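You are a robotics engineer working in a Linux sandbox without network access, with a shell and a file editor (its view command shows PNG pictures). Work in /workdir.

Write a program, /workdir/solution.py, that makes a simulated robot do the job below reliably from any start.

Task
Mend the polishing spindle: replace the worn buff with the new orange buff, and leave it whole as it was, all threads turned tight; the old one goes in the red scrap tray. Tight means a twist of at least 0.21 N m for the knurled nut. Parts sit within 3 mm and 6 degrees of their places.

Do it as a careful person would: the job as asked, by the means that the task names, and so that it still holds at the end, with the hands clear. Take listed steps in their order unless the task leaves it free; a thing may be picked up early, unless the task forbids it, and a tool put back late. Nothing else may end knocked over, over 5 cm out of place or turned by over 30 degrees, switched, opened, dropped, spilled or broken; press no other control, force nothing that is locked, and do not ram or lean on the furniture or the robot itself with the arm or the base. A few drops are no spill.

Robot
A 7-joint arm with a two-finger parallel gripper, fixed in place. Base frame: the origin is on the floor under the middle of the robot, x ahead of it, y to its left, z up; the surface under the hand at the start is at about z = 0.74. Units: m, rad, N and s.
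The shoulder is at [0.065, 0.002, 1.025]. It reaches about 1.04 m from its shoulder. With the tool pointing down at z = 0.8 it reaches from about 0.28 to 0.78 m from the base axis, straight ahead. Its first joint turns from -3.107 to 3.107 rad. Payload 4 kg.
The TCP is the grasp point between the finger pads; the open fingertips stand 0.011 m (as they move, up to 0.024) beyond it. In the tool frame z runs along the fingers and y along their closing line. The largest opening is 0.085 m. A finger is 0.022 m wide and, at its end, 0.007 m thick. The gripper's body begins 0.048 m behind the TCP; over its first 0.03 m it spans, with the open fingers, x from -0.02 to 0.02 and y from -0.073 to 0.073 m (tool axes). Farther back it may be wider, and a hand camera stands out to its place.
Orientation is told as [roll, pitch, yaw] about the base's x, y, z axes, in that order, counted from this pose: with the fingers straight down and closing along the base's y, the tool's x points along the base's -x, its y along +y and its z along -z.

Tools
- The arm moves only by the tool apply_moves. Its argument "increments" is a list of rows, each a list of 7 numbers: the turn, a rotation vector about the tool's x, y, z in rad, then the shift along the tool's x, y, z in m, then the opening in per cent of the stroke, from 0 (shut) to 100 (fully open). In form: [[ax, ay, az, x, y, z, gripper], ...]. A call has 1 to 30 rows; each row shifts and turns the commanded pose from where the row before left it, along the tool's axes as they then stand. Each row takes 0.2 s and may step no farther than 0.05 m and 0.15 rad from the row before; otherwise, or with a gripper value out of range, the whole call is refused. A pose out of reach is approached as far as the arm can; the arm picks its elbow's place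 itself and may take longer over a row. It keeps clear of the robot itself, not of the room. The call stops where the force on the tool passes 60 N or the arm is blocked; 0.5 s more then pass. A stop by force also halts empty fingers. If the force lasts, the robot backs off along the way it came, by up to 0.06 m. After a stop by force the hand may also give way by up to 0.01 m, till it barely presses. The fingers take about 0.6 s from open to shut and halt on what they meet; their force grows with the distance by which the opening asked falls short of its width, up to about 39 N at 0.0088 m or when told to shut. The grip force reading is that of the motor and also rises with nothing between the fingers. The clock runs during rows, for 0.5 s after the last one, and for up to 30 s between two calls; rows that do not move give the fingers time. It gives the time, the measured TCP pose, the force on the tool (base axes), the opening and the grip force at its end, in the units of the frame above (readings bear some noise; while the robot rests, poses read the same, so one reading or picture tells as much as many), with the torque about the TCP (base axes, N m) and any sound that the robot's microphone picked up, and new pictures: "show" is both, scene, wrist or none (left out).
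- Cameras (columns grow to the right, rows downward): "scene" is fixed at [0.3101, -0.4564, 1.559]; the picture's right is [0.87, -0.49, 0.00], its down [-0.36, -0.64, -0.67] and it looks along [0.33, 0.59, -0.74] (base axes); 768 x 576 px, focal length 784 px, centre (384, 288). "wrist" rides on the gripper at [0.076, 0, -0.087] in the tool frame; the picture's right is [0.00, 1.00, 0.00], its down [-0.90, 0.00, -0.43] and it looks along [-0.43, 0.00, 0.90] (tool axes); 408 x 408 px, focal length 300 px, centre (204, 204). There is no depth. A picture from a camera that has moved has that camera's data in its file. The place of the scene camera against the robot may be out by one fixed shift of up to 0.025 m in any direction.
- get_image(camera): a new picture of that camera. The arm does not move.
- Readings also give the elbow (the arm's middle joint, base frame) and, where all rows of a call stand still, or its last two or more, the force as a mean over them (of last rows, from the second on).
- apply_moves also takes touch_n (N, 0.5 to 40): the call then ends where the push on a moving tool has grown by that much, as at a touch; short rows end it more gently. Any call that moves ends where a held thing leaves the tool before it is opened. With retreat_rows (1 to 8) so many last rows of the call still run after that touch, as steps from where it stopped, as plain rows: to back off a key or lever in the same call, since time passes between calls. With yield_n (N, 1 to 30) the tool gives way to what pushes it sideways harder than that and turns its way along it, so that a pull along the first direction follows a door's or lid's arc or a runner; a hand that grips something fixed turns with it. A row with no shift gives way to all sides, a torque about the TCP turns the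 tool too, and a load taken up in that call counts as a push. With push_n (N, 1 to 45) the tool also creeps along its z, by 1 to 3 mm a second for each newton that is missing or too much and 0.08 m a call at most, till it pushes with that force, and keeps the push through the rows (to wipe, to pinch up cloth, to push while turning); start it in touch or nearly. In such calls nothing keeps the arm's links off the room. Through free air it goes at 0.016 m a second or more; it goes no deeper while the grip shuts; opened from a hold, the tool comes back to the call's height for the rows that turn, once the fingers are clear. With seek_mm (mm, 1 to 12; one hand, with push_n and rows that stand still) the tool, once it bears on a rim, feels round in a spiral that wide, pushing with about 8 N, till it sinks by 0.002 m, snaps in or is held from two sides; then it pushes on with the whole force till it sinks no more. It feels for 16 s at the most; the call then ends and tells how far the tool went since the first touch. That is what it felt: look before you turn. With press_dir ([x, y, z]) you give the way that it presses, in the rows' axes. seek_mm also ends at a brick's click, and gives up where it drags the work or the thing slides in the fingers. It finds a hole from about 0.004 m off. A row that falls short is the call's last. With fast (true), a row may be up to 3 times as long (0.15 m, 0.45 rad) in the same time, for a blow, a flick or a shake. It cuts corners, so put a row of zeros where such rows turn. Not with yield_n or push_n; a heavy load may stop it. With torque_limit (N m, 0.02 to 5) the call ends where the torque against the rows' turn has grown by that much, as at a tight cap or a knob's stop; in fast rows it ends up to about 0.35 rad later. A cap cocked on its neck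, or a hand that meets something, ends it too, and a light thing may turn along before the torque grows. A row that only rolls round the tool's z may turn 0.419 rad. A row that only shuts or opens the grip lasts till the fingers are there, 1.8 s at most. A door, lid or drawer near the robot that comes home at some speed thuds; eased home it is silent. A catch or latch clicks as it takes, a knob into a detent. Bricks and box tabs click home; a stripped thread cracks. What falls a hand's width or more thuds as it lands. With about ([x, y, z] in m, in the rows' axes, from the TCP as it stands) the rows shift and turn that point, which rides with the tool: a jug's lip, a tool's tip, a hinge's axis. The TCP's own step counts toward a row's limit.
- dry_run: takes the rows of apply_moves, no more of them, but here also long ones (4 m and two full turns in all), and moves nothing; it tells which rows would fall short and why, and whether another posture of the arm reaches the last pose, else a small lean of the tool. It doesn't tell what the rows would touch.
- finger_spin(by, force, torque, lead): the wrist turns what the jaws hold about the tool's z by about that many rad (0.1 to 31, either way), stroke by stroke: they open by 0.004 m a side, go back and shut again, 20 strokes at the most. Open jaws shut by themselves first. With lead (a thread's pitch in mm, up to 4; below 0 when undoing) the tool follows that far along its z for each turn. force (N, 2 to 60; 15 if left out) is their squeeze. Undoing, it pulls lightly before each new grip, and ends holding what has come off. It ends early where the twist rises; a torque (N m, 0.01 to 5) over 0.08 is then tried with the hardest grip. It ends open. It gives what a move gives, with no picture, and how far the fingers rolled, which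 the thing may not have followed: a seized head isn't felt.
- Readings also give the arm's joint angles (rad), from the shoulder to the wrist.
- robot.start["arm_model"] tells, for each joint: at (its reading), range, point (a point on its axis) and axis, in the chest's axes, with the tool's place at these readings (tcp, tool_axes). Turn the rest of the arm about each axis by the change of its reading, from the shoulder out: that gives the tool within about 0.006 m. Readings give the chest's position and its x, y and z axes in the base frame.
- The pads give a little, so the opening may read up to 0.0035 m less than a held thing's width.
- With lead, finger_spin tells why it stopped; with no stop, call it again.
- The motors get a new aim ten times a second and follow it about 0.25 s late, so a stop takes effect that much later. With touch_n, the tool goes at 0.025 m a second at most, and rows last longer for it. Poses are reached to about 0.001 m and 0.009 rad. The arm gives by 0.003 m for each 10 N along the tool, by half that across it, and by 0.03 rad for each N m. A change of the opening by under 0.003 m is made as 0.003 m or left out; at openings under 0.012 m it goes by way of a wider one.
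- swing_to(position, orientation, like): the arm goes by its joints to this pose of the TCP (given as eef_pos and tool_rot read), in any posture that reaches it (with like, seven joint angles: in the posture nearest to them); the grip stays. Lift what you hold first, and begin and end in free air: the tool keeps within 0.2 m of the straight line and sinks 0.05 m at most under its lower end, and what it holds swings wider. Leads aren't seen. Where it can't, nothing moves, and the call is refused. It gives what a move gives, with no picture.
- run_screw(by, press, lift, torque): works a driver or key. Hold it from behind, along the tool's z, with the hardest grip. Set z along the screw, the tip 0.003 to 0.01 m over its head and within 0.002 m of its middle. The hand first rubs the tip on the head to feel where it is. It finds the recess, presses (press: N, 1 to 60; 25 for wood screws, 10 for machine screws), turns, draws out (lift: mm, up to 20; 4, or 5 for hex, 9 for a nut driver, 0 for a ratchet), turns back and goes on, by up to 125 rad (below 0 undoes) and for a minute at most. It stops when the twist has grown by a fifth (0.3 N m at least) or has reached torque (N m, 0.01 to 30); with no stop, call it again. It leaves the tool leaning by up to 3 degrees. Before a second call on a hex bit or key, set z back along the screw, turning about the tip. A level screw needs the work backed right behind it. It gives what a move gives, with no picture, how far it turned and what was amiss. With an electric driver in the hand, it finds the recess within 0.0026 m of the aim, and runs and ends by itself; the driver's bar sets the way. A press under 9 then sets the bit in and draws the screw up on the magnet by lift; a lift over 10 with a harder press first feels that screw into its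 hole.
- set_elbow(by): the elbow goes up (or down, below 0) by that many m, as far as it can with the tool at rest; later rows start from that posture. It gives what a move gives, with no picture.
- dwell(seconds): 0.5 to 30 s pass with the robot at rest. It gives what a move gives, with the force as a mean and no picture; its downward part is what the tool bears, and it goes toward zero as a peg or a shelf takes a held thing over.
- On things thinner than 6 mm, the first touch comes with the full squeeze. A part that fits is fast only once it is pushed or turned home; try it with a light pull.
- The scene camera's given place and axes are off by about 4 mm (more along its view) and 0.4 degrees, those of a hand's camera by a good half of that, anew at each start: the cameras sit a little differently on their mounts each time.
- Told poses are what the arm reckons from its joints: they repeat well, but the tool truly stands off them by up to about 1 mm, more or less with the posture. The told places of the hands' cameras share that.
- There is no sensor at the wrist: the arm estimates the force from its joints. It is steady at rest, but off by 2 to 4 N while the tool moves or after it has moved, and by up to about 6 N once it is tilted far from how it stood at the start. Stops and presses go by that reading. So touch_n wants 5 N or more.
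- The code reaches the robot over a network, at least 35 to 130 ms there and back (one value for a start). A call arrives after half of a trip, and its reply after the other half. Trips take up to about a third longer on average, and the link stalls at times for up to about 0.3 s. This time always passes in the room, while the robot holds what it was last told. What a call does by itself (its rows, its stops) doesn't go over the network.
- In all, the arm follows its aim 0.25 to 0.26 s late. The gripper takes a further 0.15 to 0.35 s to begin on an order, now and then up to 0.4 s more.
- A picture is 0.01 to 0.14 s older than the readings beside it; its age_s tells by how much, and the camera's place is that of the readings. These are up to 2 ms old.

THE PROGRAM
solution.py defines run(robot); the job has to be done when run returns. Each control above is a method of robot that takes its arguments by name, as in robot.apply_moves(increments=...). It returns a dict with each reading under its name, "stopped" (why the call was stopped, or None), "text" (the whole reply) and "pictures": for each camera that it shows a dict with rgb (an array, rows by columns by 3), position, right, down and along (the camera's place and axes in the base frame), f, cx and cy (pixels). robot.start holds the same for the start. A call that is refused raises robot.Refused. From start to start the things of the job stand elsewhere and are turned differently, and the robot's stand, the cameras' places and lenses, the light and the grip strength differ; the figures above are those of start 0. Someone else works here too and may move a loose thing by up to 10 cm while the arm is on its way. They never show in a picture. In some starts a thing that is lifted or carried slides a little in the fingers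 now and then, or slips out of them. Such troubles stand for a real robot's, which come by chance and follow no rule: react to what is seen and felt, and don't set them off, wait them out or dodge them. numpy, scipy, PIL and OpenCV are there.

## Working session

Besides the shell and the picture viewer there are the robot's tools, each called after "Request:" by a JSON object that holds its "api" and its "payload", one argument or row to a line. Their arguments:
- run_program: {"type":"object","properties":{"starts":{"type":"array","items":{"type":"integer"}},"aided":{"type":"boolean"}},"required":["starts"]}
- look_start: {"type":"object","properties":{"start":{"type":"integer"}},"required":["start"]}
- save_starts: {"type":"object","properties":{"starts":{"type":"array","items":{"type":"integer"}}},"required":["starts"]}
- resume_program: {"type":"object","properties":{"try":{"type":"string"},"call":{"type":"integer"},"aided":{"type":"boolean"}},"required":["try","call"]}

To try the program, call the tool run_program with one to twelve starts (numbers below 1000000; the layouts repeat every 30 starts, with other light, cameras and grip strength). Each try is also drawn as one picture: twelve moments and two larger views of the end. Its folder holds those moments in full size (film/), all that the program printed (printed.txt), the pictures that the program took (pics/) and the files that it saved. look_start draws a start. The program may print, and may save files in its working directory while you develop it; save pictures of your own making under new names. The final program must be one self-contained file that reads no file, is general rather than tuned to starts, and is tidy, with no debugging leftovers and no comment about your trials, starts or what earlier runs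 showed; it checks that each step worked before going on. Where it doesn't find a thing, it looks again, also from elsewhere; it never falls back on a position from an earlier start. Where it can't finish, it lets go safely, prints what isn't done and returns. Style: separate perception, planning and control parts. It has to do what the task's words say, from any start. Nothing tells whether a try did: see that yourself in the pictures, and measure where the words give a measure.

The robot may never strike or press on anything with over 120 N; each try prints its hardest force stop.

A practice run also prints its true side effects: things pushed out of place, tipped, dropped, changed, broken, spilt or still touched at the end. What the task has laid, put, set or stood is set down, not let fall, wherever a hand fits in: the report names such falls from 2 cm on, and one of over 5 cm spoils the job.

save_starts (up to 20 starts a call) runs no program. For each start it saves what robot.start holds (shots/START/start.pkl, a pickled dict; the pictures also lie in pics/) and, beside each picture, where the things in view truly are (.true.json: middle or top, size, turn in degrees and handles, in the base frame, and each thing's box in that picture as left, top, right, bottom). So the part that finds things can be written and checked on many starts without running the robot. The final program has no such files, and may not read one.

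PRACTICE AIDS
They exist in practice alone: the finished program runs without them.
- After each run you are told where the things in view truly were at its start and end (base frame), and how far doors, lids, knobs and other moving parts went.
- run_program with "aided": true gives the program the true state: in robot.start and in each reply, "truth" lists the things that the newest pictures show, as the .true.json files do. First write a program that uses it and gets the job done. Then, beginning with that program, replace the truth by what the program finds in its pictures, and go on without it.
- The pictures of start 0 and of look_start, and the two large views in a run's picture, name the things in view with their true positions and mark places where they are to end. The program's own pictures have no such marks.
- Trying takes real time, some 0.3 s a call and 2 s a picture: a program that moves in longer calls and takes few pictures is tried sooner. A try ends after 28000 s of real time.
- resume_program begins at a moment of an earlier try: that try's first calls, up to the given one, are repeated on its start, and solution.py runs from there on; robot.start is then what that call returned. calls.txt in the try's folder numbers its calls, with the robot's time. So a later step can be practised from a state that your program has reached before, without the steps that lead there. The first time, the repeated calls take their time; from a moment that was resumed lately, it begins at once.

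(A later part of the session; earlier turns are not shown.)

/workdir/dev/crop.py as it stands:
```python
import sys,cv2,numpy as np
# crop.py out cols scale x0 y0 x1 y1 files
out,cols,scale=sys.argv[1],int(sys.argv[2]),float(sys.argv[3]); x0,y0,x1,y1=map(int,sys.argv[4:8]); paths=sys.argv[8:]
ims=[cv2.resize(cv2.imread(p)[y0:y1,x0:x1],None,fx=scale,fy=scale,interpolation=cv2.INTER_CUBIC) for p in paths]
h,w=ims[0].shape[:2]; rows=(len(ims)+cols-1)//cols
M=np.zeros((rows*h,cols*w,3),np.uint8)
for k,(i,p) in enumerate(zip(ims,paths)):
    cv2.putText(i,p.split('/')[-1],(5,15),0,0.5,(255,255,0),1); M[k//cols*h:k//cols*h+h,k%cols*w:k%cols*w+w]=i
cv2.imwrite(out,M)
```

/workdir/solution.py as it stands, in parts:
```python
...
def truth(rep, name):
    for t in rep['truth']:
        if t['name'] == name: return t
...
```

View /workdir/dev/m0.png

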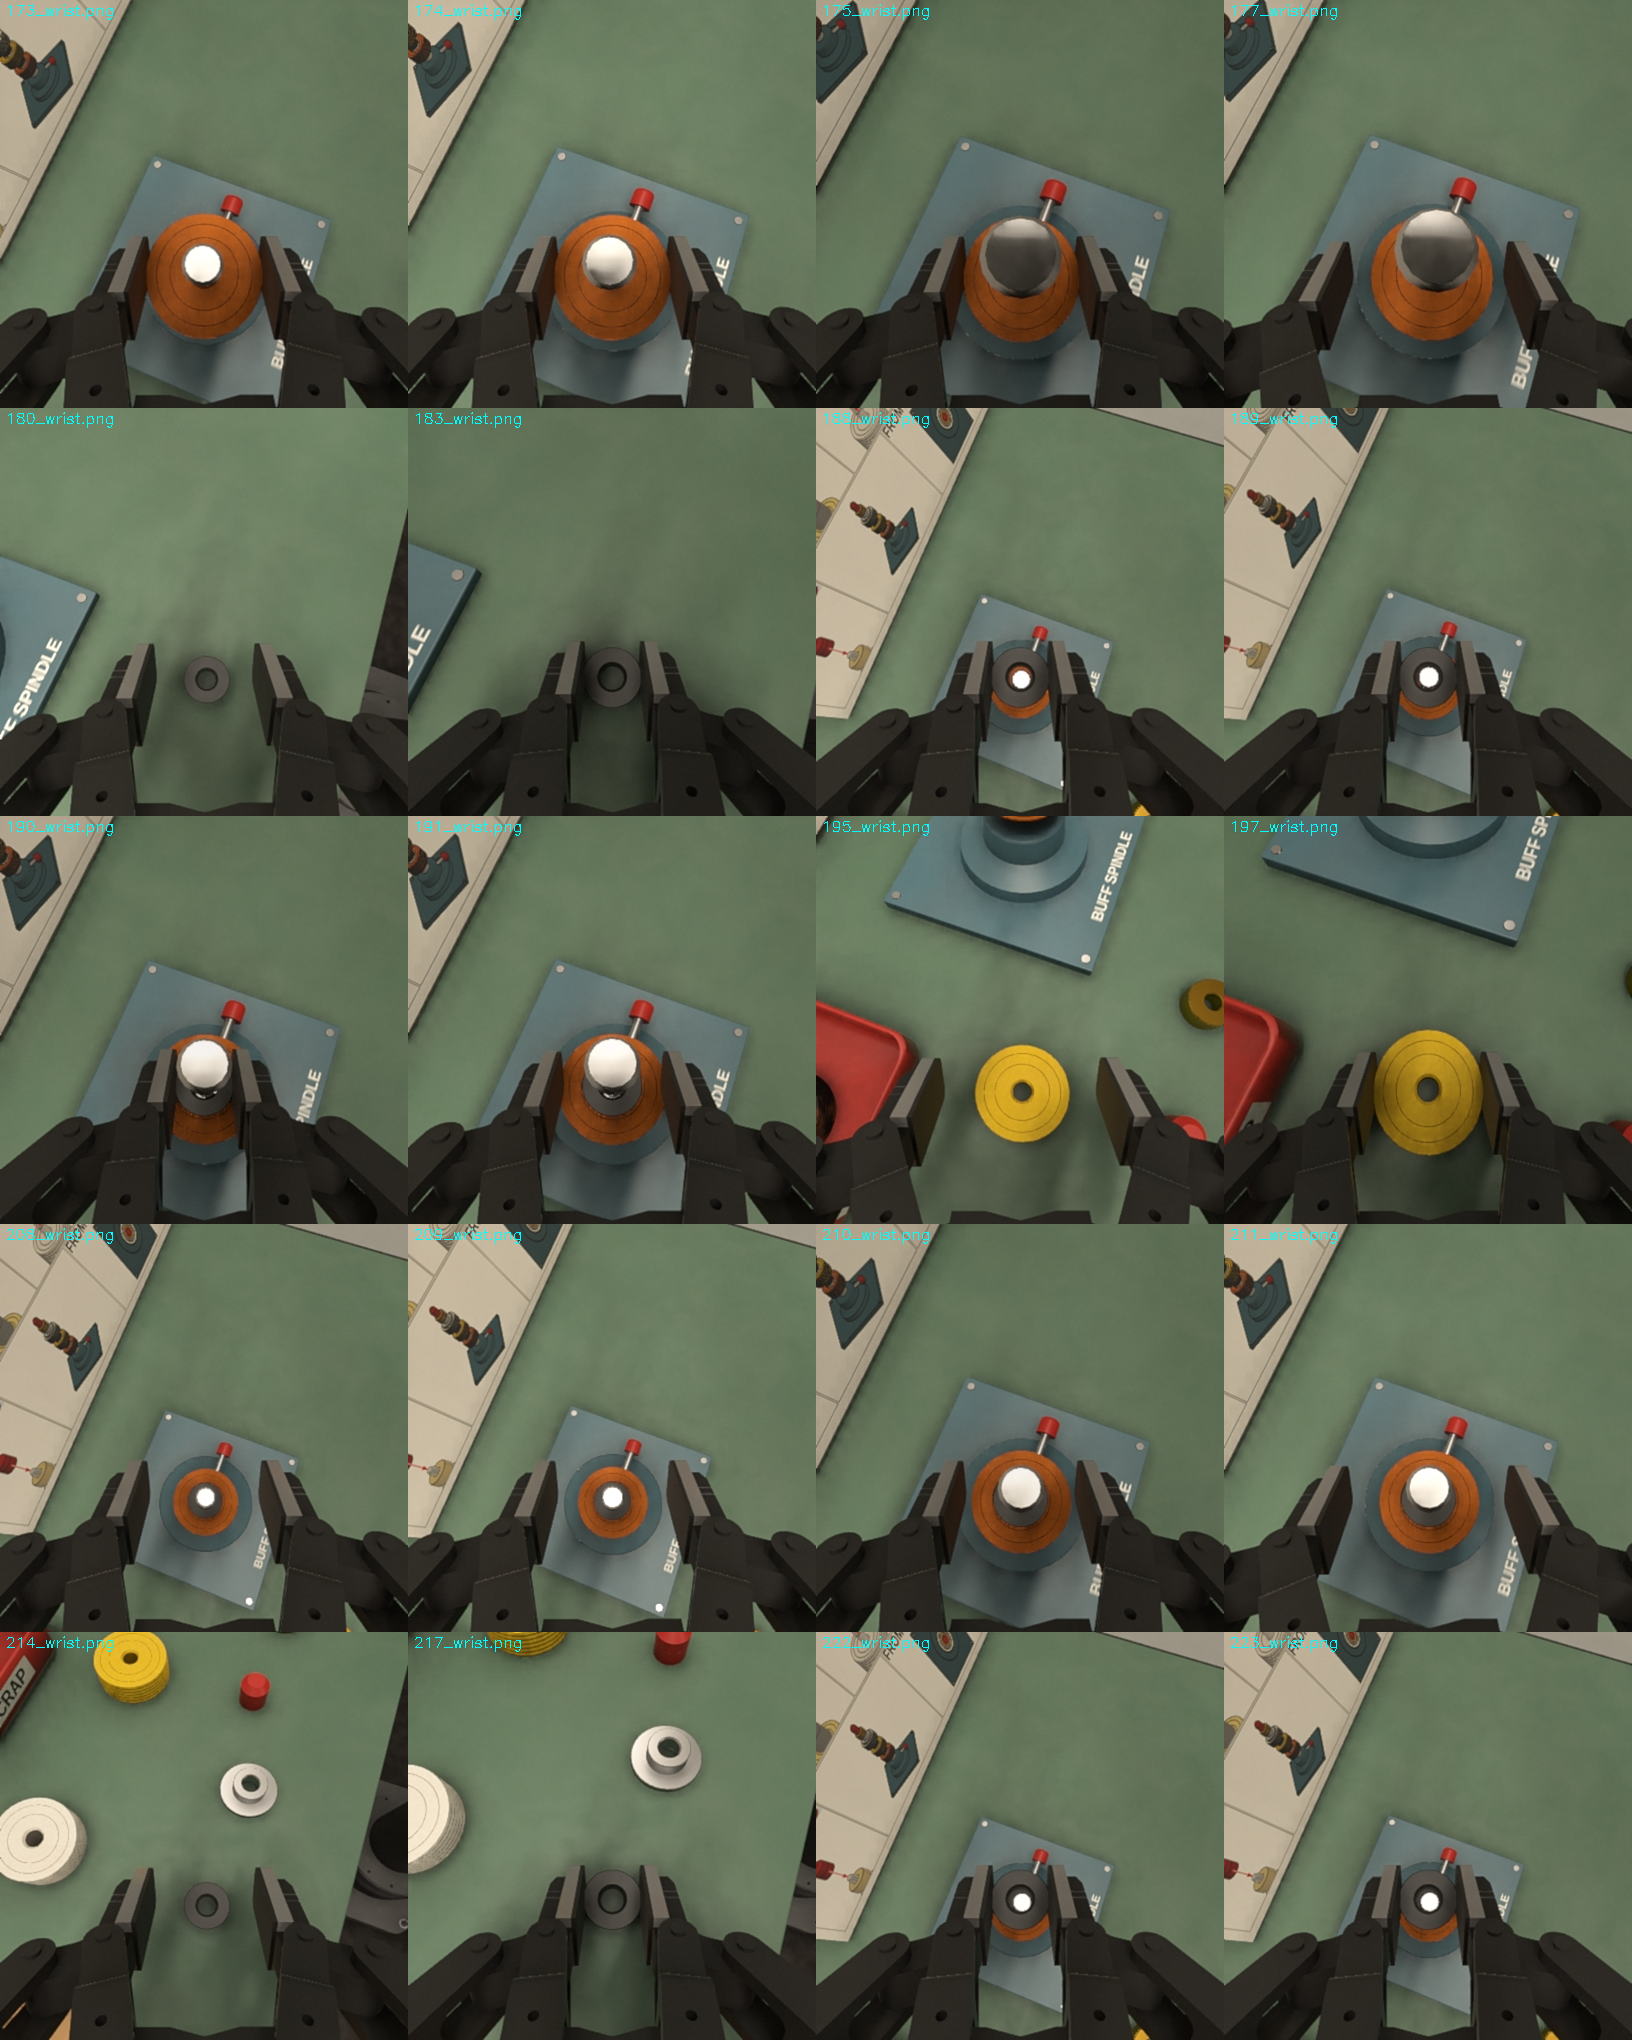

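```bash
cd /workdir; python3 - <<'E'
import pickle,numpy as np,cv2
for s in range(30):
    st=pickle.load(open(f'shots/{s}/start.pkl','rb'))
    print(s,st['chest position'],np.round(np.array(st['chest axes'])[0],4),st['pictures']['wrist']['f'],np.round(st['pictures']['scene']['position'],2),end=' | ')
    if s%2: print()
# top-down rectified views from scene camera
tiles=[]
for s in range(30):
    st=pickle.load(open(f'shots/{s}/start.pkl','rb')); P=st['pictures']['scene']
    xs=np.linspace(1.05,0.2,213); ys=np.linspace(0.6,-0.6,300)
    X,Y=np.meshgrid(xs,ys,indexing='ij'); W=np.stack([X,Y,0*X+0.74],-1)-np.array(P['position'])
    d=W@np.array(P['along']); u=P['cx']+P['f']*(W@np.array(P['right']))/d; v=P['cy']+P['f']*(W@np.array(P['down']))/d
    t=cv2.remap(P['rgb'][...,::-1].copy(),u.astype('f'),v.astype('f'),cv2.INTER_LINEAR)
    cv2.putText(t,str(s),(5,18),0,0.6,(255,255,0),2); tiles.append(t)
cv2.imwrite('dev/m0.png',np.vstack([np.hstack(tiles[i:i+5]) for i in range(0,30,5)]))
E
```

```text
0 [0.0, -0.0, 1.0247] [ 1.e+00 -2.e-04  0.e+00] 299.5 [ 0.31 -0.46  1.56] | 1 [-0.0001, -0.0, 1.0249] [ 1.e+00 -2.e-04  0.e+00] 299.5 [ 0.2  -0.6   1.38] | 
2 [0.0, -0.0001, 1.0248] [ 1.e+00 -2.e-04  0.e+00] 299.5 [ 0.39 -0.02  1.73] | 3 [-0.0002, 0.0, 1.0248] [ 1.e+00 -2.e-04  0.e+00] 299.5 [ 0.44 -0.73  1.44] | 
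4 [0.0001, 0.0001, 1.0248] [1. 0. 0.] 299.5 [ 0.31 -0.49  1.58] | 5 [-0.0, 0.0001, 1.0246] [ 1.e+00 -2.e-04  0.e+00] 299.5 [ 0.33 -0.58  1.55] | 
6 [0.0002, -0.0001, 1.0248] [ 1.e+00 -2.e-04  0.e+00] 299.5 [ 0.39 -0.4   1.58] | 7 [0.0002, 0.0, 1.0249] [ 1.e+00 -2.e-04  0.e+00] 299.5 [ 0.29 -0.06  1.76] | 
8 [0.0002, -0.0001, 1.0247] [1. 0. 0.] 299.5 [0.32 0.59 1.36] | 9 [0.0001, 0.0, 1.0248] [ 1.e+00 -2.e-04  0.e+00] 299.5 [ 0.43 -0.21  1.76] | 
10 [0.0, 0.0, 1.0247] [1. 0. 0.] 299.5 [ 0.28 -0.09  1.76] | 11 [-0.0001, 0.0001, 1.0248] [ 1.e+00 -2.e-04  0.e+00] 299.5 [ 0.37 -0.09  1.7 ] | 
12 [0.0, -0.0001, 1.0248] [ 1.e+00 -2.e-04  0.e+00] 299.5 [0.28 0.06 1.78] | 13 [0.0001, -0.0001, 1.0248] [ 1.e+00 -2.e-04  0.e+00] 299.5 [ 0.37 -0.15  1.71] | 
14 [-0.0002, 0.0002, 1.0248] [ 1.e+00 -2.e-04  0.e+00] 299.5 [0.36 0.09 1.74] | 15 [-0.0001, 0.0, 1.0247] [ 1.e+00 -2.e-04  0.e+00] 299.5 [ 0.3  -0.73  1.8 ] | 
16 [-0.0001, -0.0, 1.0249] [1. 0. 0.] 299.5 [0.33 0.27 1.74] | 17 [0.0001, -0.0, 1.0249] [ 1.e+00 -2.e-04  0.e+00] 299.5 [0.26 0.21 1.76] | 
18 [-0.0, -0.0, 1.0248] [ 1.e+00 -2.e-04  0.e+00] 299.5 [ 0.24 -0.07  1.75] | 19 [-0.0, -0.0001, 1.0248] [1. 0. 0.] 299.5 [ 0.24 -0.1   1.75] | 
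20 [0.0, -0.0001, 1.0248] [ 1.e+00 -2.e-04  0.e+00] 299.5 [ 0.12 -0.62  1.75] | 21 [-0.0001, 0.0, 1.0249] [ 1.e+00 -2.e-04  0.e+00] 299.5 [0.12 0.35 1.54] | 
22 [-0.0, -0.0, 1.0248] [ 1.e+00 -2.e-04  0.e+00] 299.5 [ 0.3  -0.13  1.73] | 23 [-0.0003, -0.0, 1.0249] [ 1.e+00 -2.e-04  0.e+00] 299.5 [0.34 0.01 1.72] | 
24 [0.0, -0.0001, 1.0246] [ 1.e+00 -2.e-04  0.e+00] 299.5 [0.25 0.01 1.82] | 25 [-0.0001, -0.0001, 1.0248] [ 1.e+00 -2.e-04  0.e+00] 299.5 [0.32 0.61 1.46] | 
26 [0.0, 0.0002, 1.0248] [ 1.e+00 -2.e-04  0.e+00] 299.5 [0.19 0.11 1.71] | 27 [0.0001, 0.0, 1.0249] [ 1.e+00 -2.e-04  0.e+00] 299.5 [ 0.28 -0.46  1.52] | 
28 [0.0, 0.0, 1.025] [1. 0. 0.] 299.5 [0.2  0.56 1.57] | 29 [-0.0001, 0.0001, 1.0249] [ 1.e+00 -2.e-04  0.e+00] 299.5 [ 0.16 -0.97  1.58] | 
```

View /workdir/dev/m0.png

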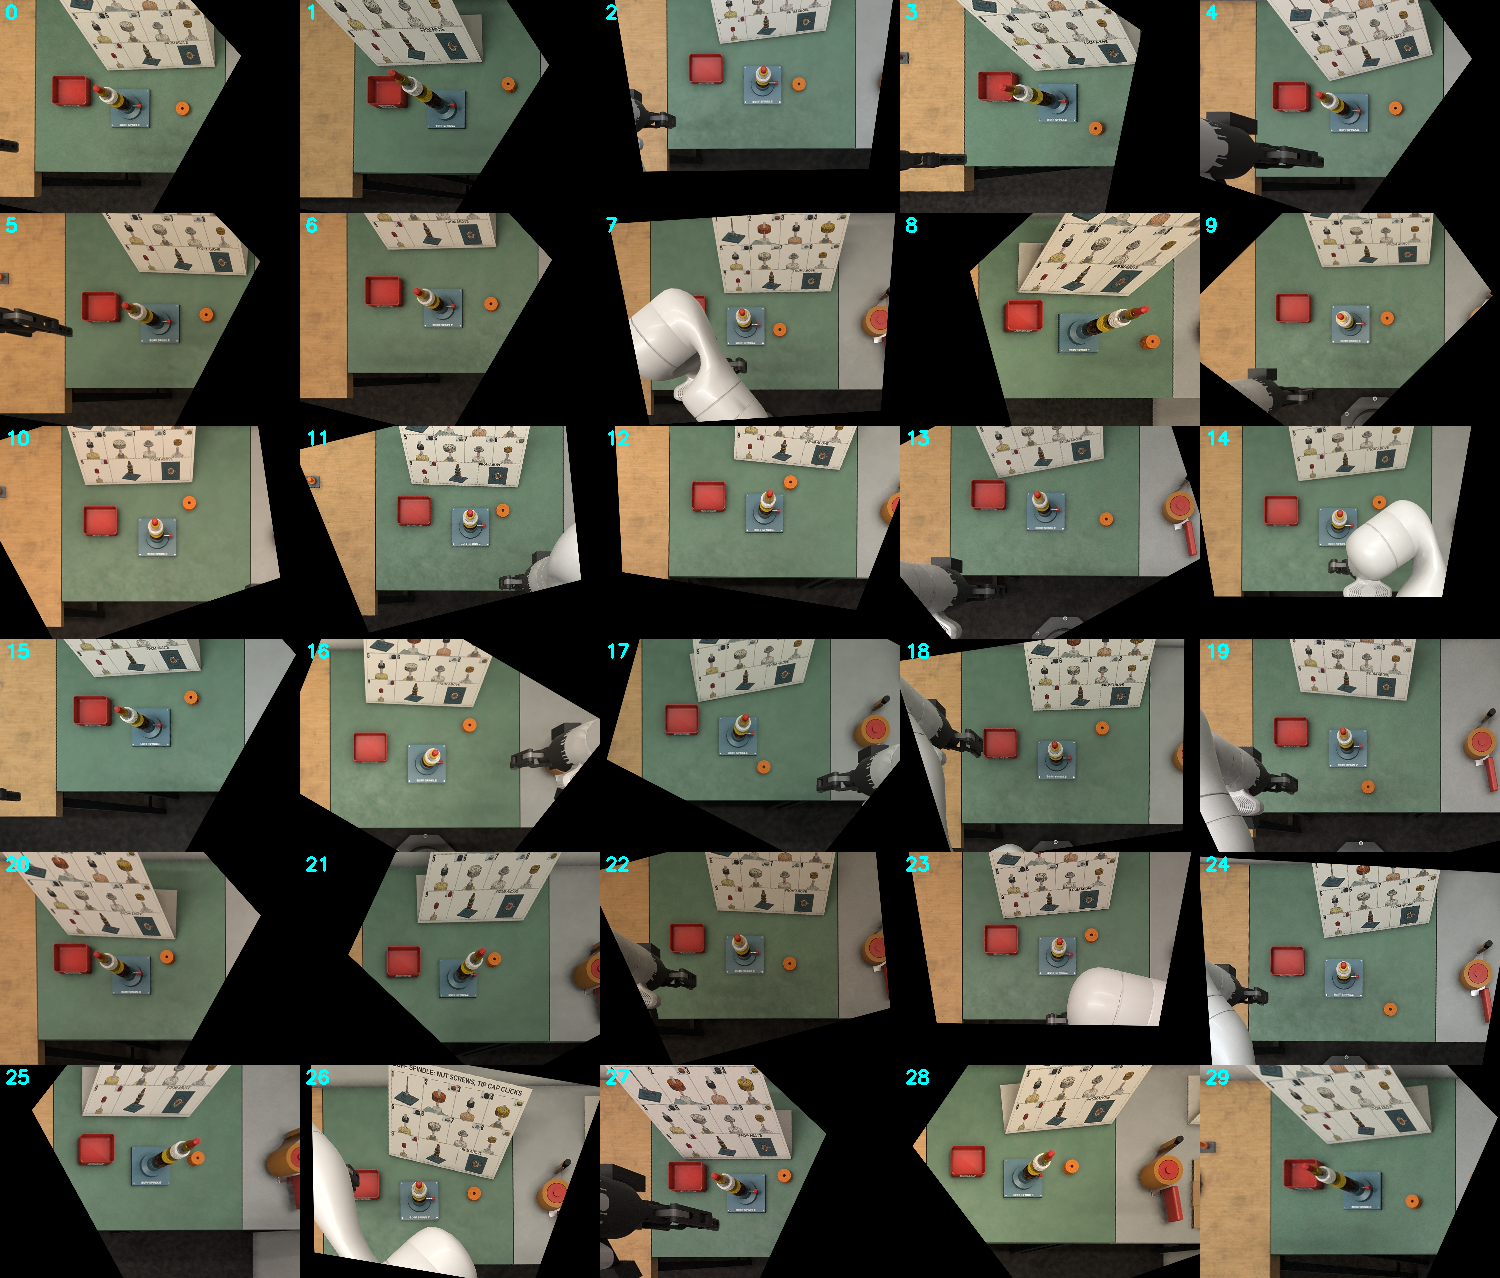

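```bash
cd /workdir; python3 dev/crop.py dev/m1.png 4 3.5 149 215 259 325 runs/013_start0/pics/{180,183,188,189,208,217,222,223}_wrist.png; for r in 003 005 008 010 011 012; do echo $r $(ls runs/${r}_start0/pics/ | grep wrist.png | cut -c1-3 | tr '\n' ' '); done; cat runs/013_start0/pics/222_wrist.json
```

```text
003 000 001 002 006 007 008 011 012 020 023 025 027 028
005 000 003 023 027 030 033 036 039 042 045
008 063 071 074 075 076 077 081 082 084 085 087 088 092 093 095 096 097 098 102 103 105 106 108 109 113 114 116 117 118 119 123 124
010 089 090 091 092 094 096 097 099 100 102 103 105 107 108 110 111 113 114 116 118 119 121 122 124 125 127 129 130 132 133 135 136
011 135 143 144 146 147 150 156
012 170 171
{"position": [0.5946, 0.065, 1.0491], "right": [-0.9329, -0.36, 0.0005], "down": [-0.3486, 0.903, -0.2514], "along": [0.0901, -0.2347, -0.9679], "f": 299.5, "cx": 204.0, "cy": 204.0, "age_s": 0.052}
```

View /workdir/dev/m1.png

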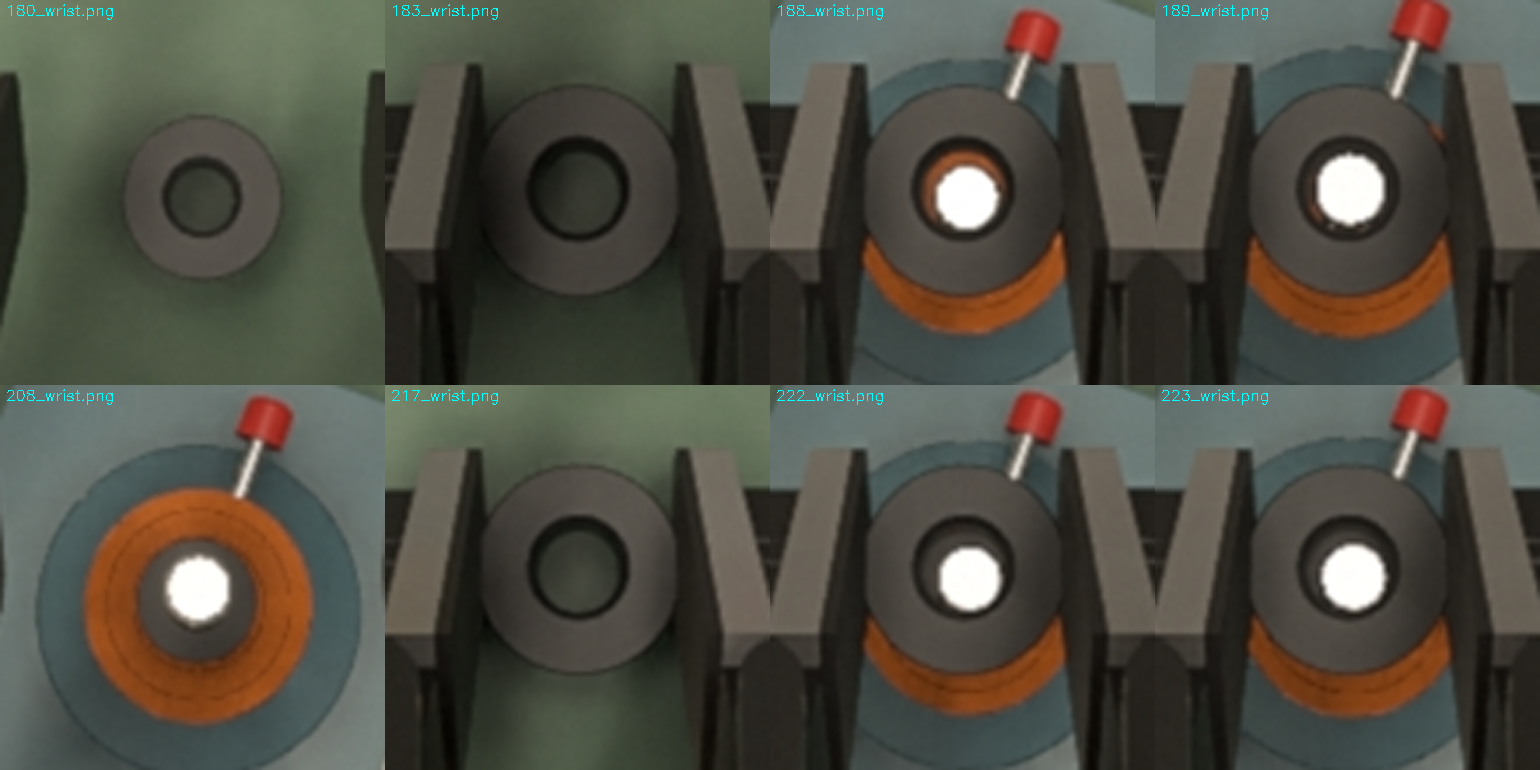

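```bash
cd /workdir; python3 dev/crop.py dev/m1.png 6 2.0 134 190 274 340 runs/003_start0/pics/{001,002,006,007,008,011,012,020,023,025,027,028}_wrist.png runs/005_start0/pics/{003,023,033,045}_wrist.png runs/008_start0/pics/{063,071,074,075,076,077,081,082,084,085,087,088,092,093}_wrist.png
```

```text
(no output)
```

View /workdir/dev/m1.png

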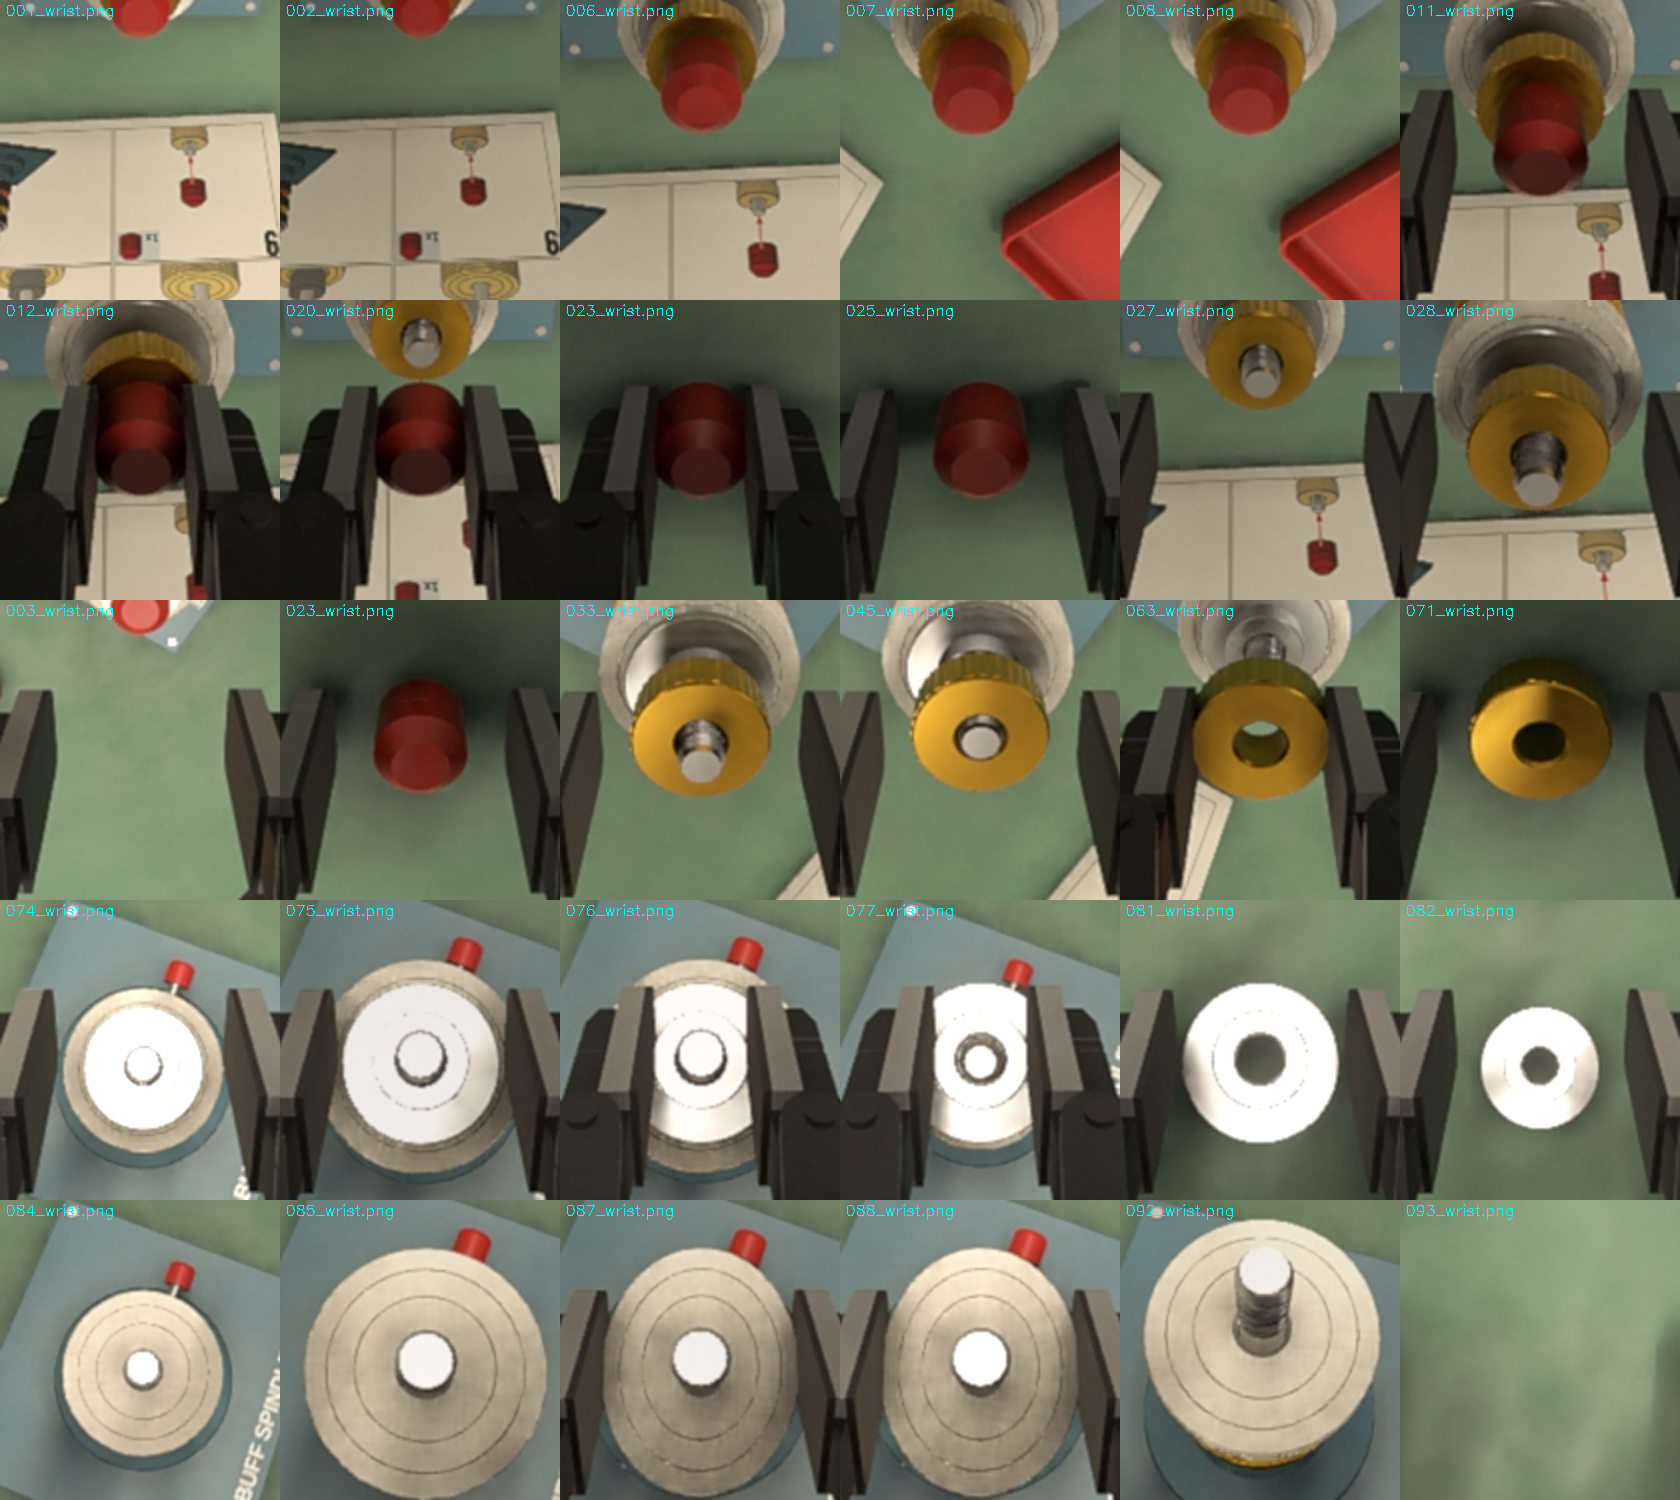

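```bash
mkdir -p /workdir/src; cd /workdir; cat > src/a_model.py <<'E'
"""Replace the worn buff of the polishing spindle.

The cap is pulled off, the nut is undone and the stack is laid out on the mat. The worn buff goes
in the scrap tray, and the stack is rebuilt on the new buff. Parts are handled with the hand
leaning, so that the rod passes the palm and the hand camera looks straight down at the part.

Sections: the job and the hand, perception, planning, control, the steps of the job.
Units are m, rad and N, in the base frame.
"""
from dataclasses import dataclass

import cv2
import numpy as np
from scipy.spatial.transform import Rotation

# ------------------------------------------------------------------ the job and the hand

TABLE = 0.74
ROD_TOP = TABLE + 0.162
SPINDLE_TOP = TABLE + 0.174
UP = np.array([0.0, 0.0, 1.0])

STROKE = 0.085          # largest opening of the fingers
PAD_HALF_WIDTH = 0.011
LEAN = 0.70             # of the hand from the upright, while it handles a part
CRUISE = SPINDLE_TOP + 0.05


class Trouble(Exception):
    """A step did not work and cannot be put right."""


def point(xy, z):
    return np.array([xy[0], xy[1], z], float)


def heading(angle):
    return np.array([np.cos(angle), np.sin(angle)])


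def bearing(xy):
    return float(np.arctan2(xy[1], xy[0]))


def hand_axes(azimuth, lean):
    """Tool axes with the fingers leaning towards an azimuth, the camera on that side."""
    return Rotation.from_euler('yz', [-lean, azimuth]).as_matrix() @ np.diag([1.0, -1.0, -1.0])


def finger_reach(opening):
    """How far the fingertips stand beyond the TCP: they swing on links."""
    return np.sqrt(0.0572 ** 2 - (opening / 2 - 0.005) ** 2) - 0.033
E
cat > src/d_control.py <<'E'


# ------------------------------------------------------------------ control

class Arm:
    """Moves in the base frame, on top of the robot's rows in tool axes."""

    DOWNWARD = np.diag([-1.0, 1.0, -1.0])   # the tool's axes at zero roll, pitch and yaw

    def __init__(self, robot):
        self.robot = robot
        self.reading = robot.start
        self.opening = self.gap
        self.aim, self.aim_axes = self.position, self.axes

    @property
    def position(self):
        return np.array(self.reading['eef_pos'])

    @property
    def axes(self):
        return Rotation.from_euler('xyz', self.reading['tool_rot']).as_matrix() @ self.DOWNWARD

    @property
    def gap(self):
        return self.reading['finger_gap']

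    @property
    def joints(self):
        return np.array(self.reading['joint angles'])

    def _send(self, rows, **options):
        per_cent = float(np.clip(100 * self.opening / STROKE, 0, 100))
        increments = [[*map(float, row), per_cent] for row in rows]
        self.reading = self.robot.apply_moves(increments=increments, **{'show': 'none', **options})
        return self.reading['stopped']

    def _rows(self, waypoints, step, turn_step):
        rows, position, axes = [], self.aim, self.aim_axes
        for goal, goal_axes in waypoints:
            turn = Rotation.from_matrix(axes.T @ goal_axes).as_rotvec()
            shift = goal - position
            count = int(max(np.linalg.norm(shift) / step, np.linalg.norm(turn) / turn_step)) + 1
            for _ in range(count):
                rows.append([*(turn / count), *(axes.T @ shift / count)])
                axes = axes @ Rotation.from_rotvec(turn / count).as_matrix()
            position = goal
        return rows

    def follow(self, waypoints, step=0.04, turn_step=0.14, **options):
        """Run through (position, axes) waypoints; tells why the robot stopped, or None."""
        rows = self._rows(waypoints, step, turn_step)
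        for first in range(0, len(rows), 30):
            stopped = self._send(rows[first:first + 30], **options)
            if stopped:
                self.aim, self.aim_axes = self.position, self.axes
                return stopped
        goal, goal_axes = waypoints[-1]
        error = Rotation.from_matrix(goal_axes.T @ self.axes).as_rotvec()
        self.aim = goal + 0.6 * (self.position - goal)
        self.aim_axes = goal_axes @ Rotation.from_rotvec(0.6 * error).as_matrix()
        return None

    def move(self, position, axes=None, **options):
        return self.follow([(position, self.aim_axes if axes is None else axes)], **options)

    def grip(self, opening):
        self.opening = opening
        self._send([np.zeros(6)])

    def swing(self, position, axes):
        """Go by the joints to a pose, with the elbow up and the wrist in mid range."""
        angles = Rotation.from_matrix(axes @ self.DOWNWARD.T).as_euler('xyz')
        like = [bearing(position), 0.2, 0.0, 1.4, 0.0, 1.4, 0.0]
        try:
            self.reading = self.robot.swing_to(
                position=position.tolist(), orientation=angles.tolist(), like=like)
        except self.robot.Refused:
            return False
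        self.aim, self.aim_axes = self.position, self.axes
        return not self.reading['stopped']
E
cat > dev/spy.py <<'E'


# ================================================================== DEV HARNESS
import pickle as _pk
class Spy:
    def __init__(s, robot, verbose=True):
        s.r = robot; s.start = robot.start; s.Refused = robot.Refused; s.log = []; s.verbose = verbose; s.truth = {}; s.n = 0
        s.note(robot.start)
    def note(s, rep):
        for t in rep.get('truth') or []: s.truth[t['name']] = t
    def __getattr__(s, name):
        f = getattr(s.r, name)
        def call(**kw):
            s.n += 1
            try: rep = f(**kw)
            except s.Refused as e:
                print('#%d' % s.n, name, 'REFUSED', e); raise
            s.note(rep); s.log.append((s.n, name, kw, rep))
            if s.verbose and 'eef_pos' in rep:
                extra = [l[:110] for l in rep['text'].split('\n') if l and not l.startswith(('t:', 'eef', 'tool_rot', 'contact', 'torque', 'finger_', 'joint', 'elbow', 'chest', 'mean force', 'picture', 'truth'))]
                o = {k: v for k, v in kw.items() if k not in ('increments', 'show', 'position', 'orientation', 'like')}
                print('#%d t%.0f %s n%d %s p%s F%s Tz%.2f g%.1f/%.1f q%s %s' % (s.n, rep['t'], name[:5], len(kw.get('increments', [])), o or '', rep['eef_pos'], rep['contact_force'], rep['torque'][2], rep['finger_gap'] * 1e3, rep['finger_force'], np.round(rep['joint angles'], 1).tolist(), ' | '.join(extra)))
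            return rep
        return call
    def save(s): _pk.dump(s.log, open('log.pkl', 'wb'))
E
cat > dev/t_collect.py <<'E'
def run(robot):
    spy = Spy(robot); arm = Arm(spy); arm.opening = STROKE
    try:
        ok = arm.swing(np.array([0.48, 0, 1.2]), hand_axes(0, 0.3)); print('swing', ok)
        if not ok: return
        spy.get_image(camera='wrist')
        for b, r, lean in ((-0.4, 0.52, 0.5), (0.4, 0.52, 0.5), (0.55, 0.42, 0.0), (-0.3, 0.42, 0.0)):
            arm.move(point(r * heading(b), 1.18), hand_axes(b, lean), show='wrist')
        spy.get_image(camera='scene')
        c = np.array(spy.truth['red tip cap']['centre'][:2]); b = bearing(c)
        arm.move(point(c, 1.05), hand_axes(b, 0))
        arm.move(point(c, 0.99), hand_axes(b, 0), show='wrist')
        for a in (1.9, 0, -1.9):
            arm.move(point(c, 0.945), hand_axes(b + a, 0), turn_step=0.14, show='wrist')
        arm.follow([(point(c, 0.97), hand_axes(b - 1.2, 0)), (point(c, 0.965), hand_axes(b - 1.2, LEAN))], show='wrist')
    finally: spy.save()
E
cat src/a_model.py src/d_control.py dev/spy.py dev/t_collect.py > solution.py
```

```text
(no output)
```

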